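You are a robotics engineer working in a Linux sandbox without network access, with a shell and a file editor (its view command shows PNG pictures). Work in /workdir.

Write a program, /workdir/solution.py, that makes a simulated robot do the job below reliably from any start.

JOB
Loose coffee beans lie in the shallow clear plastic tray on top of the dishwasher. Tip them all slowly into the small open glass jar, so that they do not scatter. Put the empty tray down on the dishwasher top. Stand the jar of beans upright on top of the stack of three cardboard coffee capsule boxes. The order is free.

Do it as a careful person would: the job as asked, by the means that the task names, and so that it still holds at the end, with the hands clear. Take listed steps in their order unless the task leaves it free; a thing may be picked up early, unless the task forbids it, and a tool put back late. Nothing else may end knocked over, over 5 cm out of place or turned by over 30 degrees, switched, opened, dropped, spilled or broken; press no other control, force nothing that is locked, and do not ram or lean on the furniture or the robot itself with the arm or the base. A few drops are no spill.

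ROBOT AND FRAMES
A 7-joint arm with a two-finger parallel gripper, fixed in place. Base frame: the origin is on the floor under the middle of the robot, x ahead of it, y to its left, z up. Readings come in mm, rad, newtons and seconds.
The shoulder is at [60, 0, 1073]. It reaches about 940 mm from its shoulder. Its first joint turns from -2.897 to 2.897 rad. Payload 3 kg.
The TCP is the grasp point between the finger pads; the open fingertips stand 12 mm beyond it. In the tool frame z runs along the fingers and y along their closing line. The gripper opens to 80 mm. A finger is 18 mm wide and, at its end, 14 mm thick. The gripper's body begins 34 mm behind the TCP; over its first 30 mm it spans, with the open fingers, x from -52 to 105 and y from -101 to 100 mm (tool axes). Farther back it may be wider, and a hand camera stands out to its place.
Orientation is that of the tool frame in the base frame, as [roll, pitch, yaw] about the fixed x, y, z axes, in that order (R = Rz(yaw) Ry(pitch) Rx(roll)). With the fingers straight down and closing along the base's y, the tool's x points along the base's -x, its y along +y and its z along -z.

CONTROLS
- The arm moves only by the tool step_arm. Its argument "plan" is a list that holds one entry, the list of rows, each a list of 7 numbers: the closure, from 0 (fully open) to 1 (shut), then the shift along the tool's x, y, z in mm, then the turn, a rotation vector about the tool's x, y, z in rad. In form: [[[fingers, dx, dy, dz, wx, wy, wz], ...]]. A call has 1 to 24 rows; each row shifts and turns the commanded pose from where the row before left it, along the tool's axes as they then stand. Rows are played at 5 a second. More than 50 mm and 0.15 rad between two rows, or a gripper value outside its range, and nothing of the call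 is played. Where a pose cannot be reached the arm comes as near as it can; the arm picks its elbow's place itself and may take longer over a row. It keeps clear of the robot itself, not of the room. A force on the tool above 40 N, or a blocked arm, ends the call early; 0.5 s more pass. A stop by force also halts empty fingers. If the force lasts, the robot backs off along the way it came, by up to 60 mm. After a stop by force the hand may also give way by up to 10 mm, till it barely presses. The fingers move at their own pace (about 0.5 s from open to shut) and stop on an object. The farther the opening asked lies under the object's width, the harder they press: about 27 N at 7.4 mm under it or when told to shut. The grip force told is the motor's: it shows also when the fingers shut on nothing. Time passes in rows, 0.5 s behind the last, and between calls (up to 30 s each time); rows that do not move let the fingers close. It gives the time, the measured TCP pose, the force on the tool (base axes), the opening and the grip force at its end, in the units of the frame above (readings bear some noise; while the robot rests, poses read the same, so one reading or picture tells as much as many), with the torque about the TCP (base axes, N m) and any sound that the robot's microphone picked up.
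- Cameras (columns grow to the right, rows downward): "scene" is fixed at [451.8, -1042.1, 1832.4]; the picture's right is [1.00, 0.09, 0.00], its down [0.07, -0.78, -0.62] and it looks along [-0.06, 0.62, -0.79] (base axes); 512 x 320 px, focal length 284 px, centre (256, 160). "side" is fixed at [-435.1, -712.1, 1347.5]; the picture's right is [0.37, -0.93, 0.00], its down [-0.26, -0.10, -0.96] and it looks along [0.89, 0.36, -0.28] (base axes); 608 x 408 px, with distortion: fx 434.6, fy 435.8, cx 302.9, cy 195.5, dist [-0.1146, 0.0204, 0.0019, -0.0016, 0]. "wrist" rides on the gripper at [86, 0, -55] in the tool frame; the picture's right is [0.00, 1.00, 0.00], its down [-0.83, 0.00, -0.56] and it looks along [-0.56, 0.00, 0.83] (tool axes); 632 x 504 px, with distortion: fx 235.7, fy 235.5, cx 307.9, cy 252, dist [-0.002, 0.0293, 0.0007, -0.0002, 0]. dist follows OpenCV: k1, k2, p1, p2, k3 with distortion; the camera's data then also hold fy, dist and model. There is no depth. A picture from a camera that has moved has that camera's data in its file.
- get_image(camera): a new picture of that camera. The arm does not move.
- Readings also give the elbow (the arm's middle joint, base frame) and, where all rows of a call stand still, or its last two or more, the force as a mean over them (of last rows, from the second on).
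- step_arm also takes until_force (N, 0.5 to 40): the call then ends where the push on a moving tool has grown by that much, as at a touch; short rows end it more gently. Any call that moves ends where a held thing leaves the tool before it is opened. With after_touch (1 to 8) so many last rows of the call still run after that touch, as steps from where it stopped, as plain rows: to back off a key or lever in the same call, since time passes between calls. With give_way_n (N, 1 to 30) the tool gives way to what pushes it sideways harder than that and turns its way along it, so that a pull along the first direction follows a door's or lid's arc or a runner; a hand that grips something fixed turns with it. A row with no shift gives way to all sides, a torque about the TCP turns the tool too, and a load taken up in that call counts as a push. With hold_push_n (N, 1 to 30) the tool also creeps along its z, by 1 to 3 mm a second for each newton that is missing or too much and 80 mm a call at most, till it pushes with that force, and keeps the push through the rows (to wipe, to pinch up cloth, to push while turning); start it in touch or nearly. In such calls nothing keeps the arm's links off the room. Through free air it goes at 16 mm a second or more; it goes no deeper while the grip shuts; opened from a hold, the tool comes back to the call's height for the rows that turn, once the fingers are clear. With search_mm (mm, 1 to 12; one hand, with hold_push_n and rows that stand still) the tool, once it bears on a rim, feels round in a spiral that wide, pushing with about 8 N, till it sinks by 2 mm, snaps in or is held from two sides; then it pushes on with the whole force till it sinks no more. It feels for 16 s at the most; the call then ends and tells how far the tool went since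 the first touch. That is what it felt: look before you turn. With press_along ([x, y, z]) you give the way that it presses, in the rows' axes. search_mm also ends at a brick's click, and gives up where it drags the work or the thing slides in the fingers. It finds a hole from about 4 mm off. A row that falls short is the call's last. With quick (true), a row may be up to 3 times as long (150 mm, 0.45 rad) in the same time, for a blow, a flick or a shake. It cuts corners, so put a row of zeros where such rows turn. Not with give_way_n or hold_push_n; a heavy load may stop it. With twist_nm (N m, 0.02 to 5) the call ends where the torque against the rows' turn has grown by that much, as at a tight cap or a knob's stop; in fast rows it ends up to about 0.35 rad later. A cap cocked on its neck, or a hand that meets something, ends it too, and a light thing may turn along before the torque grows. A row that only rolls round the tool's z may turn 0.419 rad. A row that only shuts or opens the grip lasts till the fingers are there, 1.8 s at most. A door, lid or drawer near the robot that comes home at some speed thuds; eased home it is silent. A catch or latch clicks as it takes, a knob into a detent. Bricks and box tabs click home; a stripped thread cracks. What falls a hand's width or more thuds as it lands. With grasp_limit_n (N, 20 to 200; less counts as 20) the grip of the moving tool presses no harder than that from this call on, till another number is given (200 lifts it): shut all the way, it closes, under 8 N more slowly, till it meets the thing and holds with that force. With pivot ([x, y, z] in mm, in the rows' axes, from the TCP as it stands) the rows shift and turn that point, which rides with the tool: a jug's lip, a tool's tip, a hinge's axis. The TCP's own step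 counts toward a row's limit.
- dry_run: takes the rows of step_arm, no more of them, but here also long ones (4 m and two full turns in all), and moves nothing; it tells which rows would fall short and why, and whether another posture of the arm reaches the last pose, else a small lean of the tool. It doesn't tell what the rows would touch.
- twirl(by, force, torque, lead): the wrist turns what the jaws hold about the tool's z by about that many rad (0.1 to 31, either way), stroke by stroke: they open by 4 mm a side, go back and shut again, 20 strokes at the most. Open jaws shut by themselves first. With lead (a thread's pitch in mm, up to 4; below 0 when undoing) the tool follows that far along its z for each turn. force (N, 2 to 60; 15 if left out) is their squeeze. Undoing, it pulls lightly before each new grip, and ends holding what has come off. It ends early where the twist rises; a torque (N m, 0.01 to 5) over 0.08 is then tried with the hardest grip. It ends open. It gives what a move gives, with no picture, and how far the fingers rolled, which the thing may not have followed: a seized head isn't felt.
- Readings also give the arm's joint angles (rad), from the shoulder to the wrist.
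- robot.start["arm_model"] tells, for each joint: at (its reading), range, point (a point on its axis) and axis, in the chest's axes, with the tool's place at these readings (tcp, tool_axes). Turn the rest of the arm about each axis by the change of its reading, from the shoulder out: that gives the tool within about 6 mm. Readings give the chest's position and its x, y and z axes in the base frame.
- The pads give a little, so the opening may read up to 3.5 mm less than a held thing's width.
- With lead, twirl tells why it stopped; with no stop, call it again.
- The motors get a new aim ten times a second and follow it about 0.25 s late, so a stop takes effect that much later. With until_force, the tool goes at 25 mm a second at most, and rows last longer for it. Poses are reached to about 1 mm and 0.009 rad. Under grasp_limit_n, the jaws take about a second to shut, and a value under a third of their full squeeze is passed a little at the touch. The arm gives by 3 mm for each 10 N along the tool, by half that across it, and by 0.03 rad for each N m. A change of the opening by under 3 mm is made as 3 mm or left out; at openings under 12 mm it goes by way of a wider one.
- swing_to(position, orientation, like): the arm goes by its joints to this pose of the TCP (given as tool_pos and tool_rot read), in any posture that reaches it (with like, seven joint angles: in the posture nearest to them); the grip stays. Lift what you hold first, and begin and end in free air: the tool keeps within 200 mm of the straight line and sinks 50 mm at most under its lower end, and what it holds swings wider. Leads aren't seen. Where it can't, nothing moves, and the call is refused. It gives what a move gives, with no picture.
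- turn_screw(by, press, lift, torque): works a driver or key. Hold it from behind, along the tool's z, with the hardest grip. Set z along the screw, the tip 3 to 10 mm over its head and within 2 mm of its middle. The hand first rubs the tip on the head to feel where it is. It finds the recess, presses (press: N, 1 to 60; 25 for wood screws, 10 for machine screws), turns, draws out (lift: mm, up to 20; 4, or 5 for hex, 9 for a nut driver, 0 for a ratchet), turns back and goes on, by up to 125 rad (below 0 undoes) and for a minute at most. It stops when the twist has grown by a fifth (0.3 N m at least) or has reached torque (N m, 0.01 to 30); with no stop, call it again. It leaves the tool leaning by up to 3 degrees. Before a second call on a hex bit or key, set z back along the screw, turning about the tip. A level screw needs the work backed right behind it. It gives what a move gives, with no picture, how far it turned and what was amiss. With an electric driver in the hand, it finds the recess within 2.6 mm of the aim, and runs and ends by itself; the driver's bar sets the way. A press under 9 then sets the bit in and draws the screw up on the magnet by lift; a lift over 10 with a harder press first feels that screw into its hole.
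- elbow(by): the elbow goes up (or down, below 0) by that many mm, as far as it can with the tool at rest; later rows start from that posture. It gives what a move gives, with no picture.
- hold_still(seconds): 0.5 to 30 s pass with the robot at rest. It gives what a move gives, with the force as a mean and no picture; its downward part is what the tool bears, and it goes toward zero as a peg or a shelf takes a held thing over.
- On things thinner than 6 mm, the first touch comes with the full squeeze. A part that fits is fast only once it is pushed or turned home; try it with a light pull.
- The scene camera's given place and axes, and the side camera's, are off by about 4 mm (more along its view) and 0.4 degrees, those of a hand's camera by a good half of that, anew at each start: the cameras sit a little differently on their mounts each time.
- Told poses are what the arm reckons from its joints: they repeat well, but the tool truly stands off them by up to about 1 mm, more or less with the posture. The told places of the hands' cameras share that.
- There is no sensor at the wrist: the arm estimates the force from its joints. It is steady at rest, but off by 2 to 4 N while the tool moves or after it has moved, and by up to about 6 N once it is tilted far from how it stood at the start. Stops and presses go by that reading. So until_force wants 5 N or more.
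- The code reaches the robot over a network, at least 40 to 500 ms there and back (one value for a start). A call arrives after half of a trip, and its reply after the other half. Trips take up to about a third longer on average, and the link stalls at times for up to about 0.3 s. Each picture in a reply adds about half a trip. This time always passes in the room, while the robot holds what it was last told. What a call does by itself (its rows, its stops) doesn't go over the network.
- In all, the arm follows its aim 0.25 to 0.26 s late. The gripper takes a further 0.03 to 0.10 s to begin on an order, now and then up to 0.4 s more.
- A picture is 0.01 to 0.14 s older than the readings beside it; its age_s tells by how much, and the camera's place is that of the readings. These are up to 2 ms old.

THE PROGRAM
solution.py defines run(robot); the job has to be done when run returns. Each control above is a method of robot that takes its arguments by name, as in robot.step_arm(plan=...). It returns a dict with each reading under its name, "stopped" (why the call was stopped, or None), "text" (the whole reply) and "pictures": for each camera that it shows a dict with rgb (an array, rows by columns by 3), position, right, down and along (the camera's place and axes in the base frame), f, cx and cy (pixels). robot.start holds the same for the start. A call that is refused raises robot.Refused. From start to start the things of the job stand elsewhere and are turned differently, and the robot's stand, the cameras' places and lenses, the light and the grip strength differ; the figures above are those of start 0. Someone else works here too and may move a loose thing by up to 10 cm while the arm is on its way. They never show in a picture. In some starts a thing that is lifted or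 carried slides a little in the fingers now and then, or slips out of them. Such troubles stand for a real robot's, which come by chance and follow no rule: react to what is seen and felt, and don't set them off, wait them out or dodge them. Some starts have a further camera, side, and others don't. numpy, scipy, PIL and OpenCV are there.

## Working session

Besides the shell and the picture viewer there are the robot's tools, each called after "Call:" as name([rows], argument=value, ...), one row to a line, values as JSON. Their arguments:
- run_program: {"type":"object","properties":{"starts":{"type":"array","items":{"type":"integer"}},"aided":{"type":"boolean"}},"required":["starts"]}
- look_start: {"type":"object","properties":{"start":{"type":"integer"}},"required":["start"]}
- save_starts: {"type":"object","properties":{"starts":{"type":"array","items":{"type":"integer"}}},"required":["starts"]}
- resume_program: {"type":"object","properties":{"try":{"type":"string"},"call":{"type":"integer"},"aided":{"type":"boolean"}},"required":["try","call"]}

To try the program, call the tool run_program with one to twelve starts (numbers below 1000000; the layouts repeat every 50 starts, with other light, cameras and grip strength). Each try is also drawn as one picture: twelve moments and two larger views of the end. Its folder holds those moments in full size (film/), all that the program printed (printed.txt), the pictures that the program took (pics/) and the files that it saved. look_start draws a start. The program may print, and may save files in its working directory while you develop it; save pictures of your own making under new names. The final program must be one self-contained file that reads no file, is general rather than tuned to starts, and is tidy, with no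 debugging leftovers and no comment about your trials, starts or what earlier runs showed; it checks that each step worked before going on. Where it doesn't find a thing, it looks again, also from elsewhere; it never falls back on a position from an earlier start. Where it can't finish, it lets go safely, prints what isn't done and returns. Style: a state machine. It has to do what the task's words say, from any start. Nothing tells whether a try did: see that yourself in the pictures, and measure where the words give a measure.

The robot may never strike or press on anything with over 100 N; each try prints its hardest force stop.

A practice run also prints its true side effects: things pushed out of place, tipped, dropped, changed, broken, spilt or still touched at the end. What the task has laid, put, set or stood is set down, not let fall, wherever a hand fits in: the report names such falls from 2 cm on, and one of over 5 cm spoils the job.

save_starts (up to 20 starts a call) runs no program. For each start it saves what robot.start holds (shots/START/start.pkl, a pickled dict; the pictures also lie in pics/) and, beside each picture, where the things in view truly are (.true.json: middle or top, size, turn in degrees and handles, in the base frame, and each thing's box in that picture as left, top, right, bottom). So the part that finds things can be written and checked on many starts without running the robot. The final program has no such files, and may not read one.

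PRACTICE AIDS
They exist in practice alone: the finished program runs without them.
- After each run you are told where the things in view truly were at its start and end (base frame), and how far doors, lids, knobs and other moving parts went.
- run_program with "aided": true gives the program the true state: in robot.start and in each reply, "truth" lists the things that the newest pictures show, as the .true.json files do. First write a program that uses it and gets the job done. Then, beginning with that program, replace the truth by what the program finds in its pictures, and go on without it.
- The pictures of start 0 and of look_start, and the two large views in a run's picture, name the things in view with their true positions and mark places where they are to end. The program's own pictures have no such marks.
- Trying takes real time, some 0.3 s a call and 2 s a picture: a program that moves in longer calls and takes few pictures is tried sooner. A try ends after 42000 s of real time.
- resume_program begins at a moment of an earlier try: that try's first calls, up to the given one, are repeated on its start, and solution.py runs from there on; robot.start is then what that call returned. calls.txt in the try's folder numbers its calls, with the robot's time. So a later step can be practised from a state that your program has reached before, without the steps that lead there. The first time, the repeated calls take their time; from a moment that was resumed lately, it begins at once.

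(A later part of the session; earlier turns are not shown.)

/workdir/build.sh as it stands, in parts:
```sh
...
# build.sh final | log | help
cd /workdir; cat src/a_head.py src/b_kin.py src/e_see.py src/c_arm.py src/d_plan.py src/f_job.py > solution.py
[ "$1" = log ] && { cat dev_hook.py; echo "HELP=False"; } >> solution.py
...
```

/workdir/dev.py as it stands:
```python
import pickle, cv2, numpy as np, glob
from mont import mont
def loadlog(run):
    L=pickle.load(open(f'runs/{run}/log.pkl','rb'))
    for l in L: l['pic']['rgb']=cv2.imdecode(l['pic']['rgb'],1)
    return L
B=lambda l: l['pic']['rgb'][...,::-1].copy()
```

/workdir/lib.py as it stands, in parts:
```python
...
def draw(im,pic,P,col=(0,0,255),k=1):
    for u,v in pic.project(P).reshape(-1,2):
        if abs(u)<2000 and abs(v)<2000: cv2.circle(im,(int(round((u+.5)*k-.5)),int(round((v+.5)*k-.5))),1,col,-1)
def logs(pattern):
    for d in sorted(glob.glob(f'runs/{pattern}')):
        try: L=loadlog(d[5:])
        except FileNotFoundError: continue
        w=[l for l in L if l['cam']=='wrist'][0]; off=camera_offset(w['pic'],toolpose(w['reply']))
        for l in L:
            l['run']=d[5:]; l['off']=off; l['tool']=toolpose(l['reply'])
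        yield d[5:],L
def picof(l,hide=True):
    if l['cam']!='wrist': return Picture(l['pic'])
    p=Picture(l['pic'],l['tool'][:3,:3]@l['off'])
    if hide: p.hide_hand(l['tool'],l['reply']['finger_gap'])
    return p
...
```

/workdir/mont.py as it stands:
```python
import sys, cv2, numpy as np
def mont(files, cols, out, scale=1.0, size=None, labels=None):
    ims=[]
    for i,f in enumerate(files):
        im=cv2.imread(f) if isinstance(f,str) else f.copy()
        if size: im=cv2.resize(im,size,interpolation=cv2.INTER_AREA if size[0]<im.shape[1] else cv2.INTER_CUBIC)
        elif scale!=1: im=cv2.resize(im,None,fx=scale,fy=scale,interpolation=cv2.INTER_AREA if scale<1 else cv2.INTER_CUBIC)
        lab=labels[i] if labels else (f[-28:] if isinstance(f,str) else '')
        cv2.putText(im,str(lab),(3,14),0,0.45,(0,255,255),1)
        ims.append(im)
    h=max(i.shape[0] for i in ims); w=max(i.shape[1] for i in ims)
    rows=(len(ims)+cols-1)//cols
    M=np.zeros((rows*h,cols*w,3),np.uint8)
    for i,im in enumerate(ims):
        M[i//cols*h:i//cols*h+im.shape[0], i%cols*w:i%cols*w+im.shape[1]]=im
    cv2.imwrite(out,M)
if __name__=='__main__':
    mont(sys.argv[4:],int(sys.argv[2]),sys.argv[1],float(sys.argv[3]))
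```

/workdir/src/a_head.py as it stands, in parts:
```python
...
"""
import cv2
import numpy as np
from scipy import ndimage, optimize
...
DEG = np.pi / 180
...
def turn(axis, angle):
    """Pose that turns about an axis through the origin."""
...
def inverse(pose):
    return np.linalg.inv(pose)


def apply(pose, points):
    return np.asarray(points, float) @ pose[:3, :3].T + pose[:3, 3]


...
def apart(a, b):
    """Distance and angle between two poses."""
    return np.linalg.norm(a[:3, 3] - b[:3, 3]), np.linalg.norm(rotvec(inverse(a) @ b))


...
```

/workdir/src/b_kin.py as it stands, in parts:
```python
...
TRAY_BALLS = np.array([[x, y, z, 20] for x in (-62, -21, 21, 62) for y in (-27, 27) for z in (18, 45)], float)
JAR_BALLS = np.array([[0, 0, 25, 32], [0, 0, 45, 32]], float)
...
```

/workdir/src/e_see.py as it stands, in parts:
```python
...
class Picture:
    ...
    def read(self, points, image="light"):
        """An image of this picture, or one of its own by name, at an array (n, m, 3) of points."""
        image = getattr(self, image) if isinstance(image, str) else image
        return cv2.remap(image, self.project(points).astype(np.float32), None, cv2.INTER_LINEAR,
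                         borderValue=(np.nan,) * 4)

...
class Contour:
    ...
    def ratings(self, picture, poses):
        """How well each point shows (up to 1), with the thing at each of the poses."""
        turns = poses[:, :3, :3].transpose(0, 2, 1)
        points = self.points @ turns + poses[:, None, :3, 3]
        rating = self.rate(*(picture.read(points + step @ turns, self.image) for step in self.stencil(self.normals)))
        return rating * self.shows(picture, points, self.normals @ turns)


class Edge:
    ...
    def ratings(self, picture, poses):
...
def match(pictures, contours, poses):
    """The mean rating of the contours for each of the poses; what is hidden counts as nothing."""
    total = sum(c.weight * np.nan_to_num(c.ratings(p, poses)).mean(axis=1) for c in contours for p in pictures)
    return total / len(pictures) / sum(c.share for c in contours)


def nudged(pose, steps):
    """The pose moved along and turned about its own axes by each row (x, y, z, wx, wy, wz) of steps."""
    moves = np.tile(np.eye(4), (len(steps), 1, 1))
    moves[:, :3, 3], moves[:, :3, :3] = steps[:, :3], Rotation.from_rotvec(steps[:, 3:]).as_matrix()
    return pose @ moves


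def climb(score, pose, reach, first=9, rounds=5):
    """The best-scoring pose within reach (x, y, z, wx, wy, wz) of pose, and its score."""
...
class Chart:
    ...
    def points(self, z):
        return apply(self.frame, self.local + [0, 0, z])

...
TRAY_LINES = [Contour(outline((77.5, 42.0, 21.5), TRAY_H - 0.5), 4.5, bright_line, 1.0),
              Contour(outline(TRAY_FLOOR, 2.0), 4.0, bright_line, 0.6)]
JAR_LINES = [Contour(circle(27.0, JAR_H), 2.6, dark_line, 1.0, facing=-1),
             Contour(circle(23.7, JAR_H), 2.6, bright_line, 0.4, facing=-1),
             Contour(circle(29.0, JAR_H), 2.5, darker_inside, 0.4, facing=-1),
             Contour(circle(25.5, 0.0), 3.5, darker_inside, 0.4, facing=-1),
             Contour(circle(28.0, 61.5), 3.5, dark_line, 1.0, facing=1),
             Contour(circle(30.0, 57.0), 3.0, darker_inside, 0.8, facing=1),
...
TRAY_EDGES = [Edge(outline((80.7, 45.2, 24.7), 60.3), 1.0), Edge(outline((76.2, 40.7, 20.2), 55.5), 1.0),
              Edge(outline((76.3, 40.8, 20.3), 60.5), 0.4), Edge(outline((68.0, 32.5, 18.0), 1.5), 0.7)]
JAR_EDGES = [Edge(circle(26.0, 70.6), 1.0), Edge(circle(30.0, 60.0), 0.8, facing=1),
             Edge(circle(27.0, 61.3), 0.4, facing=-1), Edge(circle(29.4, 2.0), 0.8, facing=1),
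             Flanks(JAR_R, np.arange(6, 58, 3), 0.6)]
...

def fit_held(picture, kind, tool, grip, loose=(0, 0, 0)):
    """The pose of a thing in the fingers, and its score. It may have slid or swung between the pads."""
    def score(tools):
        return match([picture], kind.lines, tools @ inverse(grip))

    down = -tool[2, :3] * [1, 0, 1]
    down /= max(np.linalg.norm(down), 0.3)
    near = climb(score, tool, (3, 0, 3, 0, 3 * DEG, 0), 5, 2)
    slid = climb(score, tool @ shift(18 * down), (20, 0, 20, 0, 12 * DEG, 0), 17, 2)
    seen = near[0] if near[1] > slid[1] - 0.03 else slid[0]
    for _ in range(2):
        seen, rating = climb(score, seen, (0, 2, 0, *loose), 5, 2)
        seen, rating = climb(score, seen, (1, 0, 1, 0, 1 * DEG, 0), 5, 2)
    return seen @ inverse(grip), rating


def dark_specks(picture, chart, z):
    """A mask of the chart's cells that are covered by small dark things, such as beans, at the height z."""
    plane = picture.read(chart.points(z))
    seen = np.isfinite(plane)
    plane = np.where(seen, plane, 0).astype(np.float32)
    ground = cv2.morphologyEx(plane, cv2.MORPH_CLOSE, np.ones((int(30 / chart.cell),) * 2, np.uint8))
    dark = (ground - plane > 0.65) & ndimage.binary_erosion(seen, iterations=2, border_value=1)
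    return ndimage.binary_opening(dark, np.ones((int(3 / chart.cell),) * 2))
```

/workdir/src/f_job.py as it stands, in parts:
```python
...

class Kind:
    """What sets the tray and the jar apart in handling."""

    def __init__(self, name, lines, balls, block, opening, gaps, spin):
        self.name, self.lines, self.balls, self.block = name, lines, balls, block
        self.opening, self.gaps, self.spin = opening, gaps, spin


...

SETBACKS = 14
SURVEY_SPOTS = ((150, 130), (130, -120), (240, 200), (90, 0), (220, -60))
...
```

```bash
cd /workdir && cat > t_slides.py <<'E'
from lib import *
for run,L in logs('01[012]*'):
    last=None
    for i,l in enumerate(L):
        if l['cam']!='wrist' or not l.get('load') or l.get('plangrip') is None: last=None; continue
        t=l['truth']['food box' if l['load']=='tray' else 'yoghurt jar']; h=t['size'][2]/2
        P=l['tool']@inverse(l['plangrip']); d=np.array(t['centre'])-apply(P,[0,0,h]); dt=l['tool'][:3,:3].T@d
        tilt=np.arccos(P[2,2])/DEG
        if last is None or np.linalg.norm(dt-last)>2.5: print(run,i,l['name'],l['load'],'gap %.1f'%l['reply']['finger_gap'],'tool',dt.round(1),'base',d.round(1),'tilt %d vs %d'%(t['tilt'],tilt),'z',round(P[2,3]-850))
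        last=dt
E
python3 t_slides.py | awk '{print substr($0,1,150)}'
```

```text
011_start54 15 fetch_tray/pick_up/advance tray gap 7.6 tool [ 0.8 -1.1  0.3] base [ 0.4 -1.3  0.2] tilt 0 vs 0 z 21
011_start54 42 stack_jar/pick_up/advance jar gap 57.5 tool [ 0.1  0.3 -0.2] base [0.3 0.1 0.3] tilt 0 vs 0 z 23
011_start55 15 fetch_tray/pick_up/advance tray gap 7.5 tool [ 1.4 -0.2  0.5] base [-0.9 -1.1  0.3] tilt 1 vs 0 z 21
011_start55 41 stack_jar/pick_up/advance jar gap 59.1 tool [-0.   0.6  0.3] base [ 0.1 -0.6 -0.3] tilt 0 vs 0 z 22
012_start0 15 fetch_tray/pick_up/advance tray gap 6.8 tool [-0.  -0.5  0.1] base [ 0.5 -0.  -0.1] tilt 0 vs 0 z 22
012_start0 17 fetch_tray/carry/advance tray gap 6.8 tool [-1.   1.8  1.6] base [-1.1  1.1 -2.1] tilt 3 vs 0 z 88
012_start0 29 put_tray_down/advance tray gap 6.8 tool [-2.   4.4  3.6] base [-1.1  3.7 -4.6] tilt 8 vs 0 z 25
012_start0 41 stack_jar/pick_up/advance jar gap 59.7 tool [-0.8  0.3  0.2] base [-0.3 -0.6 -0.6] tilt 0 vs 0 z 22
012_start13 15 fetch_tray/pick_up/advance tray gap 6.8 tool [ 0.3  0.1 -0.4] base [-0.1 -0.2  0.4] tilt 0 vs 0 z 21
012_start13 16 fetch_tray/carry/advance tray gap 6.8 tool [-0.4  2.5  1.7] base [-2.3 -0.5 -2. ] tilt 5 vs 0 z 88
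012_start13 26 pour104/advance tray gap 6.8 tool [0.1 0.6 0.6] base [-0.   0.8  0.2] tilt 105 vs 103 z 160
012_start13 51 stack_jar/pick_up/advance jar gap 59.1 tool [-0.8 -0.4 -0.7] base [-0.4 -1.1  0.3] tilt 0 vs 0 z 22
012_start2 15 move_jar/pick_up/advance jar gap 60.0 tool [0.4 0.4 0.3] base [ 0.6 -0.  -0.3] tilt 0 vs 0 z 22
012_start2 17 move_jar/carry/advance jar gap 58.9 tool [ 3.4  0.7 22.3] base [  2.8   2.1 -22.3] tilt 0 vs 0 z 22
012_start2 26 fetch_tray/pick_up/advance tray gap 7.5 tool [-0.8  1.4 -0.7] base [-0.3 -1.7  0.4] tilt 0 vs 0 z 22
012_start2 50 stack_jar/pick_up/advance jar gap 59.2 tool [0.2 0.8 0.2] base [ 0.7 -0.4 -0.1] tilt 0 vs 0 z 22
012_start56 20 move_jar/pick_up/advance jar gap 59.8 tool [-1.2  0.5 -0.7] base [-0.2 -1.3  0.7] tilt 1 vs 0 z 21
012_start56 27 fetch_tray/pick_up/advance tray gap 7.5 tool [ 0.6 -0.4 -0.1] base [-0.  -0.6  0.4] tilt 1 vs 0 z 21
012_start56 53 stack_jar/pick_up/advance jar gap 57.3 tool [0.  0.3 1.1] base [ 0.3  0.2 -1.1] tilt 1 vs 0 z 22
012_start57 20 fetch_tray/pick_up/advance tray gap 7.4 tool [ 0.5  1.  -0.6] base [-0.8 -0.5  0.9] tilt 0 vs 0 z 22
012_start57 48 stack_jar/pick_up/advance jar gap 58.9 tool [ 0.3  0.3 -0.3] base [-0.1  0.4  0.3] tilt 0 vs 0 z 22
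012_start58 15 move_jar/pick_up/advance jar gap 60.0 tool [-0.  -0.4 -0.4] base [-0.2  0.3  0.4] tilt 1 vs 0 z 22
012_start58 16 move_jar/carry/advance jar gap 59.5 tool [ 3.3  0.5 23.1] base [  3.    1.3 -23.1] tilt 0 vs 0 z 23
012_start58 25 move_jar/pick_up/advance jar gap 58.5 tool [ 0.1 -0.3  0.5] base [-0.   0.3 -0.5] tilt 0 vs 0 z 22
012_start58 32 fetch_tray/pick_up/advance tray gap 7.0 tool [ 1.1 -0.1  0.9] base [-0.3 -1.4 -0.2] tilt 0 vs 0 z 22
012_start58 36 fetch_tray/carry/advance tray gap 6.8 tool [-1.   3.5  2.6] base [-1.2  2.9 -3.2] tilt 6 vs 0 z 22
012_start58 58 stack_jar/pick_up/advance jar gap 57.8 tool [ 0.8  0.4 -0.1] base [-0.   0.9  0.1] tilt 0 vs 0 z 22
012_start59 15 fetch_tray/pick_up/advance tray gap 7.5 tool [ 0.2  1.1 -0.6] base [1.  0.3 0.7] tilt 0 vs 0 z 21
012_start59 39 stack_jar/pick_up/advance jar gap 57.5 tool [-0.1 -0.4 -1.2] base [0.2 0.9 1. ] tilt 1 vs 0 z 23
012_start59 40 stack_jar/carry/advance jar gap 56.8 tool [-11.4  -1.1  18.9] base [  1.1   0.3 -22. ] tilt 0 vs 0 z 22
012_start59 49 stack_jar/pick_up/advance jar gap 58.0 tool [ 0.4 -1.  -0.4] base [1.  0.4 0.6] tilt 0 vs 0 z 21
012_start59 50 stack_jar/carry/advance jar gap 51.8 tool [-17.3  -1.8  31.4] base [  2.7  -0.  -35.8] tilt 1 vs 0 z 76
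012_start59 61 stack_jar/pick_up/advance jar gap 59.8 tool [ 0.5 -0.2  0.1] base [ 0.4 -0.4  0.2] tilt 0 vs 0 z 22
012_start60 20 move_jar/pick_up/advance jar gap 60.0 tool [ 0.2 -0.5  0.6] base [-0.2  0.5 -0.6] tilt 0 vs 0 z 22
012_start60 27 fetch_tray/pick_up/advance tray gap 7.6 tool [ 0.2 -1.   0.2] base [ 0.5 -0.9  0. ] tilt 0 vs 0 z 21
012_start60 53 stack_jar/pick_up/advance jar gap 57.2 tool [-0.7  0.1  0.6] base [ 0.6 -0.4 -0.6] tilt 0 vs 0 z 22
```

```bash
cd /workdir && cat > t_slides.py <<'E'
from lib import *
ims=[];labs=[]
for run,L in logs('007*'):
    last=None
    for i,l in enumerate(L):
        if l['cam']!='wrist' or l['reply']['finger_gap']>15: last=None; continue
        t=l['truth']['food box']
        dt=apply(inverse(l['tool']),t['centre'])
        if last is None or np.linalg.norm(dt-last)>2.5:
            print(run,i,l['name'],'gap %.1f'%l['reply']['finger_gap'],'tool',dt.round(1),'tilt %d'%t['tilt'],'z',t['centre'][2]-880); ims.append(B(l)); labs.append(run+' %d'%i)
        last=dt
mont(ims[:12],4,'v/a.png',0.7,labels=labs)
E
python3 t_slides.py | awk '{print substr($0,1,150)}'
```

```text
007_start0 10 shuttray gap 7.6 tool [ 16.8 -37.7  30.5] tilt 0 z 0.0
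007_start0 18 pour 25 gap 7.6 tool [ 16.9 -37.5  30.1] tilt 25 z 60.0
007_start0 35 carryjar gap 0.0 tool [-119.5  220.9   81.3] tilt 0 z 0.0
007_start13 10 shuttray gap 7.3 tool [ 10.6 -38.   33.2] tilt 0 z 0.0
007_start13 19 pour 25 gap 7.0 tool [ 10.5 -35.9  34.4] tilt 27 z 61.0
007_start13 36 carryjar gap 0.0 tool [-254.1  125.3  -16.1] tilt 0 z 0.0
007_start13 40 shutjar gap 0.0 tool [107.5 329.   90.3] tilt 0 z 0.0
007_start13 41 liftjar gap 0.0 tool [ 95.2 329.6 108.3] tilt 0 z 0.0
007_start13 45 shutjar gap 0.0 tool [106.5 328.8  93.1] tilt 0 z 0.0
007_start13 46 liftjar gap 0.0 tool [ 94.4 329.  111.5] tilt 0 z 0.0
007_start13 50 shutjar gap 0.0 tool [107.3 329.   91.1] tilt 0 z 0.0
007_start13 51 liftjar gap 0.0 tool [ 95.3 329.2 109. ] tilt 0 z 0.0
007_start2 17 shuttray gap 7.5 tool [15.9 39.3 30.3] tilt 0 z 0.0
007_start2 18 lifttray gap 9.3 tool [ 5.4 38.5 49. ] tilt 0 z 1.0
007_start2 23 pour 25 gap 6.4 tool [ 4.9 39.  46.6] tilt 24 z 60.0
007_start2 32 back gap 0.0 tool [-175.8  -78.4  904.5] tilt 54 z -787.0
007_start2 33 puttray gap 0.0 tool [-1176.1  -153.9   536.7] tilt 3 z -847.0
007_start2 39 carryjar gap 0.0 tool [-1118.5   932.5   435.8] tilt 3 z -847.0
```

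View /workdir/v/a.png

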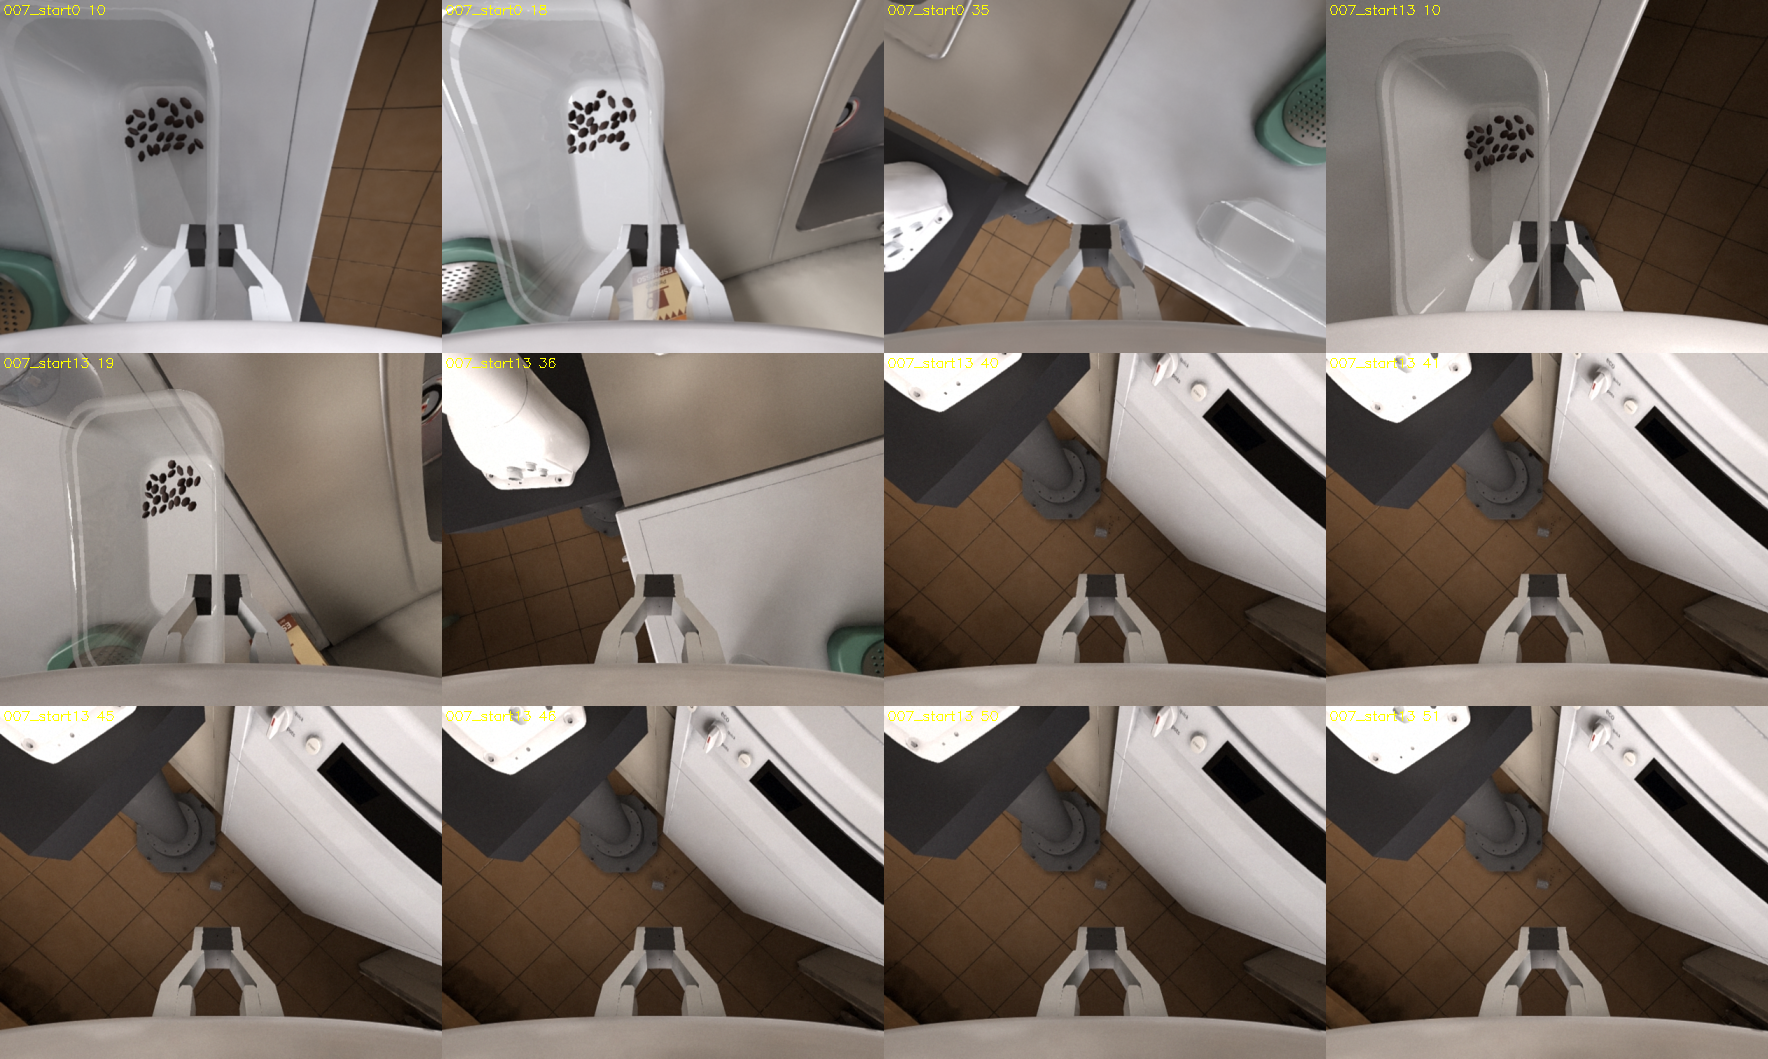

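```bash
cd /workdir && python3 - <<'E'
s=open('src/e_see.py').read()
a=s.index('def fit_held'); b=s.index('def dark_specks')
s=s[:a]+'''def fit_held(picture, kind, tool, grip):
    """The pose of a thing in the fingers, and its score. It may have slid, swung or sagged between the pads."""
    pivot = tool @ turn("y", np.arctan2(-grip[0, 2], grip[0, 0]))
    thing = inverse(pivot) @ tool @ inverse(grip)

    def score(pivots):
        return match([picture], kind.edges, pivots @ thing)

    def settle(pose):
        for scale in (1.0, 0.4):
            pose, _ = climb(score, pose, np.multiply((0, 2, 0, kind.sag, 0, kind.sag / 4), scale), 7, 2)
            pose, rating = climb(score, pose, np.multiply((3, 0, 3, 0, 3 * DEG, 0), scale), 5, 2)
        return rating, pose

    down = -pivot[2, :3] * [1, 0, 1]
    down /= max(np.linalg.norm(down), 0.3)
    slides = nudged(pivot, np.array([[*(drop * down + aside * np.cross(down, (0, 1, 0))), 0, swing * DEG, 0]
                                     for drop in np.arange(6, 44, 1.5) for aside in (-4, -2, 0, 2, 4)
                                     for swing in np.arange(-15, 16, 2.5)]))
    kept, slid = settle(pivot), settle(slides[np.argmax(score(slides))])
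    rating, pose = slid if slid[0] > kept[0] + 0.08 else kept
    if DBG is not None: DBG[:] = [kept[0], slid[0], apart(kept[1], slid[1])[0]]
    return pose @ thing, rating
DBG = []


'''+s[b:]
open('src/e_see.py','w').write(s)
s=open('src/f_job.py').read()
a=s.index('class Kind'); b=s.index('SETBACKS')
s=s[:a]+'''@dataclass(eq=False)
class Kind:
    """What sets the tray and the jar apart in handling."""
    name: str
    lines: list         # how it shows from afar
    edges: list         # how it shows from close by
    balls: np.ndarray
    block: object
    opening: float      # of the fingers on their way to it
    gaps: tuple         # of the fingers that hold it
    spin: float         # how far its heading may be off
    sag: float          # how far it may tilt over the pads


TRAY = Kind("tray", TRAY_LINES, TRAY_EDGES, TRAY_BALLS, tray_block, 40.0, (3.0, 14.0), 8 * DEG, 8 * DEG)
JAR = Kind("jar", JAR_LINES, JAR_EDGES, JAR_BALLS, jar_block, 80.0, (48.0, 64.0), 0.0, 0.0)

'''+s[b:]
open('src/f_job.py','w').write(s)
s=open('src/a_head.py').read()
s=s.replace('import cv2\n','from dataclasses import dataclass\n\nimport cv2\n',1)
open('src/a_head.py','w').write(s)
E
cat > t_held.py <<'E'
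from lib import *
import sys,warnings; warnings.simplefilter('ignore')
R={}
for run,L in logs(sys.argv[1]):
    grip=None
    for i,l in enumerate(L):
        if l['cam']!='wrist' or not l.get('load'): grip=None; continue
        kind=TRAY if l['load']=='tray' else JAR
        if grip is None: grip=l['plangrip']
        t=l['truth']['food box' if kind is TRAY else 'yoghurt jar']; h=t['size'][2]/2
        P,sc=fit_held(picof(l),kind,l['tool'],grip); grip=inverse(P)@l['tool']
        e=np.linalg.norm(apply(P,[0,0,h])-t['centre']); dt=np.arccos(P[2,2])/DEG-t['tilt']
        N=l['tool']@inverse(l['plangrip']); sl=np.linalg.norm(apply(N,[0,0,h])-t['centre'])
        R.setdefault(kind.name,[]).append((e,abs(dt),sc))
        if e>3.5 or abs(dt)>3.5 or sc<0.4 or sl>8 or (DBG[2]>5 and DBG[1]>DBG[0]-0.05): print(run,i,l['name'],'slid %.0f err %.1f dtilt %.1f sc %.2f'%(sl,e,dt,sc),np.round(DBG,2))
for k,a in R.items(): print(k,len(a),np.percentile(a,[0,5,50,95,100],axis=0).T.round(2).tolist())
E
(python3 t_held.py '01[12]_start5[4-7]' > v/1.txt &) ; time python3 t_held.py '012_start[0-26]*'; python3 t_held.py '012_start5[89]'; cat v/1.txt
```

```text
012_start0 16 fetch_tray/carry/advance slid 1 err 1.5 dtilt -0.8 sc 0.53 [0.53 0.48 8.83]
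012_start0 20 pour25/advance slid 5 err 2.3 dtilt 0.4 sc 0.59 [0.59 0.61 5.78]
012_start0 21 pour50/advance slid 5 err 1.6 dtilt 0.7 sc 0.59 [0.59 0.58 6.91]
012_start0 24 pour96/advance slid 5 err 3.7 dtilt 0.9 sc 0.56 [0.56 0.45 6.68]
012_start0 26 pour110/advance slid 5 err 6.4 dtilt 0.2 sc 0.43 [0.43 0.5  5.23]
012_start0 28 pour124/advance slid 3 err 3.5 dtilt 1.1 sc 0.54 [0.54 0.5  3.34]
012_start0 29 put_tray_down/advance slid 6 err 4.1 dtilt 1.0 sc 0.59 [0.59 0.55 4.13]
012_start0 30 put_tray_down/carry/advance slid 5 err 4.8 dtilt 2.2 sc 0.55 [0.55 0.48 8.2 ]
012_start0 31 put_tray_down/carry/advance slid 6 err 3.9 dtilt 0.8 sc 0.68 [0.68 0.54 3.21]
012_start0 32 put_tray_down/carry/advance slid 6 err 4.5 dtilt 0.8 sc 0.61 [0.61 0.57 2.19]
012_start0 41 stack_jar/pick_up/advance slid 1 err 1.5 dtilt 0.5 sc 0.53 [ 0.53  0.6  24.88]
012_start0 42 stack_jar/carry/advance slid 1 err 0.9 dtilt -0.5 sc 0.53 [ 0.53  0.6  30.38]
012_start0 43 stack_jar/carry/advance slid 1 err 1.4 dtilt 0.4 sc 0.47 [ 0.47  0.51 33.52]
012_start0 44 stack_jar/carry/advance slid 1 err 1.7 dtilt 0.7 sc 0.55 [ 0.55  0.58 28.6 ]
012_start0 45 stack_jar/carry/advance slid 1 err 1.2 dtilt 1.0 sc 0.44 [ 0.44  0.48 13.24]
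012_start0 46 stack_jar/carry/advance slid 1 err 22.6 dtilt 5.5 sc 0.62 [ 0.49  0.62 23.48]
012_start13 16 fetch_tray/carry/advance slid 3 err 3.8 dtilt 0.2 sc 0.58 [0.58 0.49 7.71]
012_start13 17 fetch_tray/carry/advance slid 3 err 3.6 dtilt 0.5 sc 0.49 [ 0.49  0.42 12.67]
012_start13 20 fetch_tray/carry/advance slid 4 err 3.5 dtilt 0.3 sc 0.61 [0.61 0.5  8.21]
012_start13 22 pour50/advance slid 5 err 3.5 dtilt 0.6 sc 0.64 [0.64 0.61 7.14]
012_start13 32 put_tray_down/carry/advance slid 2 err 2.2 dtilt -0.6 sc 0.52 [0.52 0.52 6.71]
012_start13 51 stack_jar/pick_up/advance slid 1 err 2.8 dtilt 0.7 sc 0.51 [ 0.51  0.51 20.87]
012_start13 52 stack_jar/carry/advance slid 1 err 2.4 dtilt 0.7 sc 0.58 [ 0.58  0.55 16.54]
012_start13 53 stack_jar/carry/advance slid 1 err 2.5 dtilt -0.2 sc 0.50 [ 0.5   0.53 43.56]
012_start13 54 stack_jar/carry/advance slid 2 err 2.4 dtilt 0.3 sc 0.43 [ 0.43  0.47 38.48]
012_start13 55 stack_jar/carry/advance slid 1 err 1.0 dtilt 1.3 sc 0.47 [ 0.47  0.53 32.55]
012_start13 56 stack_jar/carry/advance slid 2 err 2.5 dtilt 0.2 sc 0.48 [ 0.48  0.53 27.38]
012_start2 15 move_jar/pick_up/advance slid 1 err 5.0 dtilt 4.2 sc 0.38 [0.38 0.42 5.45]
012_start2 16 move_jar/carry/advance slid 1 err 4.6 dtilt 1.1 sc 0.36 [ 0.36  0.39 22.97]
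012_start2 17 move_jar/carry/advance slid 23 err 10.4 dtilt 6.0 sc 0.59 [ 0.23  0.59 24.94]
012_start2 27 fetch_tray/carry/advance slid 2 err 1.4 dtilt 0.2 sc 0.51 [0.51 0.55 5.14]
012_start2 29 fetch_tray/carry/advance slid 2 err 2.1 dtilt -0.5 sc 0.44 [0.44 0.49 5.09]
012_start2 30 pour25/advance slid 1 err 2.5 dtilt 0.1 sc 0.58 [0.58 0.58 5.15]
012_start2 31 pour50/advance slid 2 err 2.4 dtilt 0.3 sc 0.48 [0.48 0.49 5.23]
012_start2 35 pour104/advance slid 1 err 1.5 dtilt 0.2 sc 0.37 [0.37 0.26 7.75]
012_start2 36 pour110/advance slid 1 err 2.0 dtilt -0.0 sc 0.31 [0.31 0.23 9.55]
012_start2 37 pour116/advance slid 1 err 2.3 dtilt 0.5 sc 0.29 [ 0.29  0.25 13.9 ]
012_start2 38 pour124/advance slid 2 err 2.4 dtilt -1.1 sc 0.26 [0.26 0.21 4.35]
012_start2 39 put_tray_down/advance slid 2 err 3.4 dtilt 3.8 sc 0.49 [0.49 0.54 2.87]
012_start2 40 put_tray_down/carry/advance slid 1 err 6.2 dtilt 3.2 sc 0.53 [0.53 0.55 2.21]
012_start2 41 put_tray_down/carry/advance slid 2 err 6.0 dtilt 3.6 sc 0.52 [0.52 0.45 3.54]
012_start2 50 stack_jar/pick_up/advance slid 1 err 1.8 dtilt 0.3 sc 0.54 [ 0.54  0.59 29.28]
012_start2 51 stack_jar/carry/advance slid 1 err 1.8 dtilt 1.1 sc 0.54 [ 0.54  0.54 10.43]
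012_start2 52 stack_jar/carry/advance slid 1 err 1.6 dtilt 0.8 sc 0.52 [ 0.52  0.48 24.89]
012_start2 53 stack_jar/carry/advance slid 2 err 2.3 dtilt 1.2 sc 0.51 [ 0.51  0.58 43.  ]
012_start2 54 stack_jar/carry/advance slid 1 err 2.1 dtilt 0.6 sc 0.50 [ 0.5   0.56 21.3 ]
012_start2 55 stack_jar/carry/advance slid 1 err 1.2 dtilt 0.3 sc 0.53 [ 0.53  0.55 28.74]
012_start60 20 move_jar/pick_up/advance slid 1 err 3.6 dtilt 1.0 sc 0.36 [ 0.36  0.38 12.64]
012_start60 21 move_jar/carry/advance slid 1 err 2.4 dtilt 1.0 sc 0.36 [0.36 0.35 8.51]
012_start60 22 move_jar/carry/advance slid 1 err 3.2 dtilt 2.0 sc 0.37 [ 0.37  0.34 11.26]
012_start60 53 stack_jar/pick_up/advance slid 1 err 2.6 dtilt 1.1 sc 0.33 [0.33 0.39 9.81]
012_start60 54 stack_jar/carry/advance slid 1 err 1.2 dtilt 0.2 sc 0.40 [0.4  0.39 6.69]
012_start60 55 stack_jar/carry/advance slid 0 err 2.2 dtilt 2.4 sc 0.34 [ 0.34  0.37 10.1 ]
012_start60 56 stack_jar/carry/advance slid 1 err 1.6 dtilt 0.4 sc 0.35 [0.35 0.33 6.5 ]
012_start60 57 stack_jar/carry/advance slid 1 err 1.7 dtilt 1.2 sc 0.26 [0.26 0.28 6.35]
012_start60 58 stack_jar/carry/advance slid 2 err 4.4 dtilt 4.3 sc 0.32 [0.32 0.28 8.24]
tray 71 [[0.8, 1.29, 2.29, 4.69, 6.41], [0.02, 0.12, 0.53, 1.95, 3.83], [0.26, 0.39, 0.55, 0.66, 0.73]]
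jar 30 [[0.92, 1.05, 2.29, 7.94, 22.55], [0.21, 0.23, 0.94, 4.96, 6.02], [0.26, 0.33, 0.48, 0.58, 0.62]]
012_start58 15 move_jar/pick_up/advance slid 1 err 0.8 dtilt -0.7 sc 0.37 [ 0.37  0.36 13.85]
012_start58 16 move_jar/carry/advance slid 23 err 1.8 dtilt 0.3 sc 0.70 [ 0.21  0.7  18.94]
012_start58 25 move_jar/pick_up/advance slid 1 err 2.8 dtilt 1.0 sc 0.33 [ 0.33  0.37 13.3 ]
012_start58 26 move_jar/carry/advance slid 1 err 3.1 dtilt 3.4 sc 0.33 [ 0.33  0.38 11.12]
012_start58 27 move_jar/carry/advance slid 1 err 2.6 dtilt 1.9 sc 0.32 [ 0.32  0.4  11.56]
012_start58 34 fetch_tray/carry/advance slid 1 err 3.2 dtilt 0.1 sc 0.61 [0.61 0.63 6.67]
012_start58 38 pour50/advance slid 4 err 3.4 dtilt -0.1 sc 0.63 [0.63 0.6  7.91]
012_start58 42 pour104/advance slid 4 err 2.7 dtilt 0.8 sc 0.48 [0.48 0.44 5.6 ]
012_start58 49 put_tray_down/carry/advance slid 4 err 2.2 dtilt -1.9 sc 0.57 [0.57 0.55 7.58]
012_start58 58 stack_jar/pick_up/advance slid 1 err 4.3 dtilt 4.6 sc 0.38 [ 0.38  0.34 40.83]
012_start58 59 stack_jar/carry/advance slid 0 err 5.9 dtilt 6.2 sc 0.38 [0.38 0.4  6.89]
012_start58 60 stack_jar/carry/advance slid 1 err 7.3 dtilt 6.2 sc 0.36 [0.36 0.37 6.2 ]
012_start58 61 stack_jar/carry/advance slid 0 err 6.1 dtilt 5.4 sc 0.31 [0.31 0.28 6.27]
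012_start58 62 stack_jar/carry/advance slid 0 err 7.7 dtilt 7.5 sc 0.26 [ 0.26  0.23 10.65]
012_start58 63 stack_jar/carry/advance slid 0 err 5.5 dtilt 5.9 sc 0.37 [ 0.37  0.28 20.5 ]
012_start59 24 pour110/advance slid 1 err 2.7 dtilt 0.7 sc 0.39 [0.39 0.29 8.12]
012_start59 25 pour116/advance slid 2 err 3.5 dtilt 0.7 sc 0.37 [0.37 0.31 2.65]
012_start59 26 pour124/advance slid 1 err 3.3 dtilt 0.4 sc 0.34 [0.34 0.28 3.79]
012_start59 39 stack_jar/pick_up/advance slid 1 err 1.2 dtilt -0.1 sc 0.64 [0.64 0.6  7.95]
012_start59 40 stack_jar/carry/advance slid 22 err 2.2 dtilt 0.5 sc 0.65 [ 0.39  0.65 21.49]
012_start59 49 stack_jar/pick_up/advance slid 1 err 2.1 dtilt 0.4 sc 0.58 [0.58 0.61 6.46]
012_start59 50 stack_jar/carry/advance slid 36 err 4.2 dtilt 0.0 sc 0.65 [ 0.38  0.65 27.99]
012_start59 61 stack_jar/pick_up/advance slid 1 err 1.6 dtilt 0.7 sc 0.55 [0.55 0.59 6.62]
012_start59 63 stack_jar/carry/advance slid 2 err 41.7 dtilt 1.9 sc 0.64 [ 0.45  0.64 39.28]
012_start59 64 stack_jar/carry/advance slid 2 err 40.7 dtilt 2.7 sc 0.49 [ 0.49  0.56 24.73]
012_start59 65 stack_jar/carry/advance slid 4 err 40.1 dtilt 1.7 sc 0.49 [ 0.49  0.56 20.35]
jar 20 [[0.81, 1.21, 3.61, 40.77, 41.68], [0.03, 0.14, 1.81, 6.3, 7.54], [0.26, 0.31, 0.44, 0.67, 0.7]]
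tray 34 [[0.82, 1.3, 2.39, 3.33, 3.47], [0.04, 0.08, 0.43, 1.67, 2.28], [0.34, 0.38, 0.58, 0.71, 0.73]]
011_start54 42 stack_jar/pick_up/advance slid 0 err 1.5 dtilt 0.2 sc 0.46 [ 0.46  0.52 42.72]
011_start54 43 stack_jar/carry/advance slid 1 err 1.2 dtilt 0.3 sc 0.49 [ 0.49  0.54 40.26]
011_start54 44 stack_jar/carry/advance slid 1 err 1.0 dtilt 0.5 sc 0.49 [ 0.49  0.48 13.91]
011_start54 45 stack_jar/carry/advance slid 1 err 40.0 dtilt 15.1 sc 0.54 [ 0.46  0.54 40.7 ]
011_start54 46 stack_jar/carry/advance slid 1 err 38.9 dtilt 14.9 sc 0.49 [ 0.49  0.56 18.33]
011_start54 47 stack_jar/carry/advance slid 0 err 44.1 dtilt 15.0 sc 0.47 [0.47 0.54 9.76]
011_start54 48 stack_jar/carry/advance slid 1 err 48.0 dtilt 14.7 sc 0.65 [0.65 0.61 5.52]
011_start54 49 stack_jar/carry/advance slid 1 err 46.5 dtilt 14.6 sc 0.60 [ 0.6   0.61 11.64]
011_start54 50 stack_jar/carry/advance slid 1 err 46.5 dtilt 14.4 sc 0.53 [ 0.53  0.59 20.85]
011_start54 51 stack_jar/carry/advance slid 1 err 42.8 dtilt 13.7 sc 0.49 [ 0.49  0.55 17.65]
011_start55 25 pour96/advance slid 1 err 1.7 dtilt 0.4 sc 0.37 [0.37 0.33 7.96]
011_start55 26 pour104/advance slid 1 err 1.5 dtilt 0.3 sc 0.44 [0.44 0.41 7.31]
011_start55 27 pour110/advance slid 1 err 0.9 dtilt 0.3 sc 0.40 [0.4  0.33 9.55]
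011_start55 28 pour116/advance slid 1 err 1.1 dtilt 0.3 sc 0.39 [0.39 0.32 7.61]
011_start55 41 stack_jar/pick_up/advance slid 1 err 0.6 dtilt 0.0 sc 0.54 [ 0.54  0.6  39.37]
011_start55 42 stack_jar/carry/advance slid 1 err 1.1 dtilt 0.4 sc 0.58 [ 0.58  0.61 40.95]
011_start55 43 stack_jar/carry/advance slid 2 err 2.0 dtilt 0.2 sc 0.55 [ 0.55  0.57 37.43]
011_start55 44 stack_jar/carry/advance slid 1 err 1.3 dtilt 0.3 sc 0.46 [ 0.46  0.54 29.43]
011_start55 45 stack_jar/carry/advance slid 2 err 2.9 dtilt 0.8 sc 0.45 [ 0.45  0.51 43.39]
011_start55 46 stack_jar/carry/advance slid 2 err 45.6 dtilt 5.9 sc 0.60 [ 0.48  0.6  47.13]
012_start56 20 move_jar/pick_up/advance slid 2 err 30.9 dtilt 16.1 sc 0.44 [ 0.32  0.44 32.6 ]
012_start56 21 move_jar/carry/advance slid 1 err 34.6 dtilt 33.1 sc 0.58 [0.36 0.58 9.57]
012_start56 22 move_jar/carry/advance slid 1 err 39.6 dtilt 33.1 sc 0.55 [0.55 0.56 5.81]
012_start56 33 pour50/advance slid 1 err 1.4 dtilt 0.7 sc 0.62 [0.62 0.58 7.07]
012_start56 53 stack_jar/pick_up/advance slid 1 err 1.1 dtilt -0.5 sc 0.39 [0.39 0.36 7.46]
012_start56 54 stack_jar/carry/advance slid 0 err 5.6 dtilt 4.7 sc 0.40 [0.4  0.37 5.85]
012_start56 55 stack_jar/carry/advance slid 1 err 5.5 dtilt 4.4 sc 0.30 [0.3  0.35 7.17]
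012_start56 56 stack_jar/carry/advance slid 1 err 6.8 dtilt 5.4 sc 0.35 [ 0.35  0.29 11.77]
012_start56 57 stack_jar/carry/advance slid 1 err 1.9 dtilt 1.1 sc 0.25 [0.25 0.28 9.07]
012_start56 58 stack_jar/carry/advance slid 1 err 0.3 dtilt 0.5 sc 0.39 [ 0.39  0.33 11.62]
012_start57 20 fetch_tray/pick_up/advance slid 1 err 3.7 dtilt 3.6 sc 0.54 [0.46 0.54 5.27]
012_start57 21 fetch_tray/carry/advance slid 0 err 4.1 dtilt 3.6 sc 0.57 [0.57 0.46 4.44]
012_start57 23 fetch_tray/carry/advance slid 1 err 3.7 dtilt 2.3 sc 0.51 [0.51 0.48 8.05]
012_start57 24 fetch_tray/carry/advance slid 1 err 3.9 dtilt 3.5 sc 0.43 [0.43 0.4  6.05]
012_start57 25 fetch_tray/carry/advance slid 1 err 3.8 dtilt 4.0 sc 0.44 [0.44 0.38 8.7 ]
012_start57 26 pour25/advance slid 1 err 4.8 dtilt -2.3 sc 0.52 [0.52 0.45 3.54]
012_start57 27 pour50/advance slid 1 err 4.6 dtilt -1.4 sc 0.56 [0.56 0.46 7.55]
012_start57 28 pour70/advance slid 1 err 5.7 dtilt -1.2 sc 0.51 [0.51 0.42 6.6 ]
012_start57 29 pour84/advance slid 1 err 4.8 dtilt -1.1 sc 0.47 [0.47 0.4  6.03]
012_start57 30 pour96/advance slid 1 err 5.1 dtilt -0.6 sc 0.43 [0.43 0.4  6.14]
012_start57 31 pour104/advance slid 1 err 5.9 dtilt -1.0 sc 0.43 [0.43 0.35 9.3 ]
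012_start57 32 pour110/advance slid 1 err 8.5 dtilt -1.4 sc 0.39 [0.39 0.34 5.37]
012_start57 33 pour116/advance slid 0 err 8.8 dtilt -0.8 sc 0.39 [0.39 0.35 5.99]
012_start57 34 pour124/advance slid 1 err 9.3 dtilt -0.7 sc 0.37 [0.37 0.37 4.38]
012_start57 35 put_tray_down/advance slid 2 err 8.9 dtilt 0.6 sc 0.36 [0.36 0.35 5.18]
012_start57 36 put_tray_down/carry/advance slid 1 err 7.2 dtilt 2.6 sc 0.47 [0.47 0.42 8.69]
012_start57 38 put_tray_down/carry/advance slid 1 err 3.8 dtilt 0.8 sc 0.57 [0.57 0.6  2.15]
012_start57 39 put_tray_down/carry/advance slid 1 err 3.8 dtilt 1.0 sc 0.57 [0.57 0.55 4.79]
012_start57 49 stack_jar/carry/advance slid 1 err 1.0 dtilt 0.5 sc 0.38 [ 0.38  0.37 11.25]
012_start57 50 stack_jar/carry/advance slid 0 err 0.7 dtilt -0.5 sc 0.37 [0.37 0.36 7.56]
012_start57 51 stack_jar/carry/advance slid 1 err 0.7 dtilt 0.5 sc 0.25 [0.25 0.31 7.68]
012_start57 52 stack_jar/carry/advance slid 1 err 0.6 dtilt -0.5 sc 0.38 [0.38 0.34 6.27]
tray 75 [[0.62, 1.05, 1.72, 7.56, 9.33], [0.01, 0.1, 0.57, 3.49, 3.96], [0.36, 0.39, 0.56, 0.72, 0.73]]
jar 30 [[0.29, 0.6, 2.45, 46.48, 47.97], [0.03, 0.22, 0.97, 25.48, 33.11], [0.25, 0.27, 0.47, 0.6, 0.65]]
real	1m4.133s
user	1m1.929s
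sys	0m0.909s
```

```bash
cd /workdir && cat > t_var.py <<'E'
from lib import *
import sys,warnings; warnings.simplefilter('ignore')
def regrain(p,rgb,s1=0.7,s2=0.6,noise=0.004,k=1.0,wide=3.0,hp=0,sub=0):
    light=np.log(cv2.GaussianBlur(rgb.astype(np.float32),(0,0),s1)+8).mean(axis=2)
    if hp: light=light-cv2.GaussianBlur(light,(0,0),hp)
    gy,gx=np.gradient(light)
    J=cv2.GaussianBlur(np.dstack([gy*gy-gx*gx,-2*gx*gy,gx*gx+gy*gy]),(0,0),s2)
    g=(1+k)*J[...,:2]/(J[...,2:]+k*cv2.GaussianBlur(J[...,2],(0,0),wide)[...,None]+noise**2)
    if sub: g=g-0.8*cv2.GaussianBlur(g,(0,0),sub)
    g[~np.isfinite(p.light)]=np.nan
    p.grain=np.ascontiguousarray(g)
def match2(p,edges,poses,floor):
    tot=0;cnt=0
    for c in edges:
        r=c.ratings(p,poses); ok=np.isfinite(r)&(r!=0)
        tot=tot+c.weight*np.where(ok,r,0).mean(axis=1); cnt=cnt+c.weight*ok.mean(axis=1)
    return tot/np.maximum(cnt,floor*sum(c.share for c in edges))
D=[]
for run,L in logs('01[12]*'):
    for i,l in enumerate(L):
        if l['cam']=='wrist' and l.get('load')==sys.argv[1]: D.append((run,i,l))
kind=JAR if sys.argv[1]=='jar' else TRAY
if kind is TRAY: D=D[::3]
VAR={'base':{}, 'hp2':dict(hp=2,noise=.002),'hp4':dict(hp=4,noise=.003),'n8':dict(noise=.008),'n16':dict(noise=.016),'sub4':dict(sub=4),'sub4n8':dict(sub=4,noise=.008),'sub7n8':dict(sub=7,noise=.008)}
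res={}
for run,i,l in D:
    p=picof(l); t=l['truth']['food box' if kind is TRAY else 'yoghurt jar']; h=t['size'][2]/2
    N=l['tool']@inverse(l['plangrip']); d=np.array(t['centre'])-apply(N,[0,0,h]); slid=np.linalg.norm(d)>9
    grip=l['plangrip']; pivot=l['tool']@turn('y',np.arctan2(-grip[0,2],grip[0,0])); thing=inverse(pivot)@N
    sg=(np.arange(-8,8.1,1) if kind is TRAY else [0])
    near=nudged(pivot,np.array([[x,y,z,s*DEG,0,0] for x in (-2,-1,0,1,2) for y in (-1,0,1) for z in (-1,0,1) for s in sg]))@thing
    down=-pivot[2,:3]*[1,0,1]; down/=np.linalg.norm(down)
    far=nudged(pivot,np.array([[*(a*down+b*np.cross(down,(0,1,0))+[0,y,0]),0,w*DEG,0] for a in np.arange(10,42,1.) for b in np.arange(-4,4.1,1) for y in ((-1,0,1) if kind is JAR else (0,)) for w in ((0,) if kind is JAR else (-6,0,6))]))@thing
    for nm,kw in VAR.items():
        regrain(p,l['pic']['rgb'],**kw)
        a=match2(p,kind.edges,near,0.3).max(); b=match2(p,kind.edges,far,0.3).max()
        res.setdefault(nm,[]).append((slid,a,b))
for nm,r in res.items():
    r=np.array(r); k=r[:,0]==0
    print('%-8s kept %s  slid-kept %s | when slid: kept %s slid %s'%(nm,np.percentile(r[k,1],[0,50]).round(2),np.percentile(r[k,2]-r[k,1],[50,95,100]).round(2),r[~k,1].round(2),r[~k,2].round(2)))
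E
(python3 t_var.py tray > v/1.txt &) ; time python3 t_var.py jar; sleep 60; cat v/1.txt
```

```text
base     kept [0.42 0.77]  slid-kept [-0.29 -0.11  0.24] | when slid: kept [0.3  0.39 0.59 0.51] slid [0.8  0.93 0.89 0.89]
hp2      kept [0.43 0.76]  slid-kept [-0.32 -0.14  0.07] | when slid: kept [0.29 0.31 0.6  0.52] slid [0.86 0.88 0.84 0.79]
hp4      kept [0.44 0.76]  slid-kept [-0.28 -0.13  0.11] | when slid: kept [0.29 0.33 0.59 0.5 ] slid [0.89 0.91 0.85 0.8 ]
n8       kept [0.42 0.76]  slid-kept [-0.29 -0.1   0.24] | when slid: kept [0.3  0.37 0.58 0.5 ] slid [0.78 0.92 0.87 0.88]
n16      kept [0.4  0.73]  slid-kept [-0.28 -0.09  0.24] | when slid: kept [0.29 0.35 0.56 0.47] slid [0.72 0.89 0.82 0.83]
sub4     kept [0.13 0.42]  slid-kept [-0.17 -0.07  0.18] | when slid: kept [0.15 0.19 0.26 0.24] slid [0.4  0.53 0.43 0.5 ]
sub4n8   kept [0.13 0.41]  slid-kept [-0.17 -0.07  0.18] | when slid: kept [0.15 0.18 0.26 0.23] slid [0.39 0.53 0.42 0.49]
sub7n8   kept [0.14 0.51]  slid-kept [-0.22 -0.08  0.24] | when slid: kept [0.19 0.22 0.33 0.3 ] slid [0.5  0.64 0.52 0.59]
base     kept [0.42 0.64]  slid-kept [-0.21 -0.09 -0.05] | when slid: kept [] slid []
hp2      kept [0.33 0.59]  slid-kept [-0.18 -0.09 -0.08] | when slid: kept [] slid []
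hp4      kept [0.37 0.62]  slid-kept [-0.18 -0.08 -0.06] | when slid: kept [] slid []
n8       kept [0.4  0.61]  slid-kept [-0.2  -0.08 -0.06] | when slid: kept [] slid []
n16      kept [0.34 0.54]  slid-kept [-0.17 -0.07 -0.06] | when slid: kept [] slid []
sub4     kept [0.17 0.3 ]  slid-kept [-0.13 -0.05 -0.03] | when slid: kept [] slid []
sub4n8   kept [0.16 0.29]  slid-kept [-0.13 -0.05 -0.02] | when slid: kept [] slid []
sub7n8   kept [0.19 0.34]  slid-kept [-0.15 -0.06 -0.03] | when slid: kept [] slid []
real	1m6.687s
user	1m5.166s
sys	0m0.468s
```

```bash
cd /workdir
python3 - <<'E'
src=open('/workdir/t_var.py').read()
src=src[:src.index('for nm,r in res.items()')].replace("sys.argv[1]","'jar'").replace("for nm,kw in VAR.items():","for nm,kw in [('hp3',dict(hp=3,noise=.0025))]:").replace("res.setdefault(nm,[]).append((slid,a,b))","res.setdefault(nm,[]).append((b-a if not slid else -1,a,b,run,i,l,p,near[match2(p,kind.edges,near,0.3).argmax()],d))")
exec(src)
ims=[];labs=[]
for m,a,b,run,i,l,p,P,d in sorted(res['hp3'],key=lambda r:-r[0])[:6]:
    im=B(l)
    for c in kind.edges[:4]: draw(im,p,apply(P,c.points[::2]))
    ims.append(im[130:480,120:500]); labs.append('%s %d %.2f %.2f'%(run,i,a,b)); print(labs[-1],d.round(1),l['truth']['yoghurt jar']['tilt'],l['reply']['finger_gap'])
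mont(ims,3,'v/a.png',1.5,labels=labs)
E
```

```text
012_start59 65 0.51 0.59 [ 3.  -2.6 -0.9] 1 58.2
012_start59 64 0.69 0.68 [ 1.7 -1.  -1. ] 0 59.2
012_start59 63 0.75 0.67 [ 1.6 -0.6 -0.1] 0 59.2
012_start0 45 0.74 0.63 [-0.1 -0.9 -0.2] 0 59.7
012_start13 55 0.74 0.58 [0.9 0.7 0.6] 0 58.1
012_start2 52 0.76 0.60 [ 0.7  1.1 -0.2] 0 58.6
```

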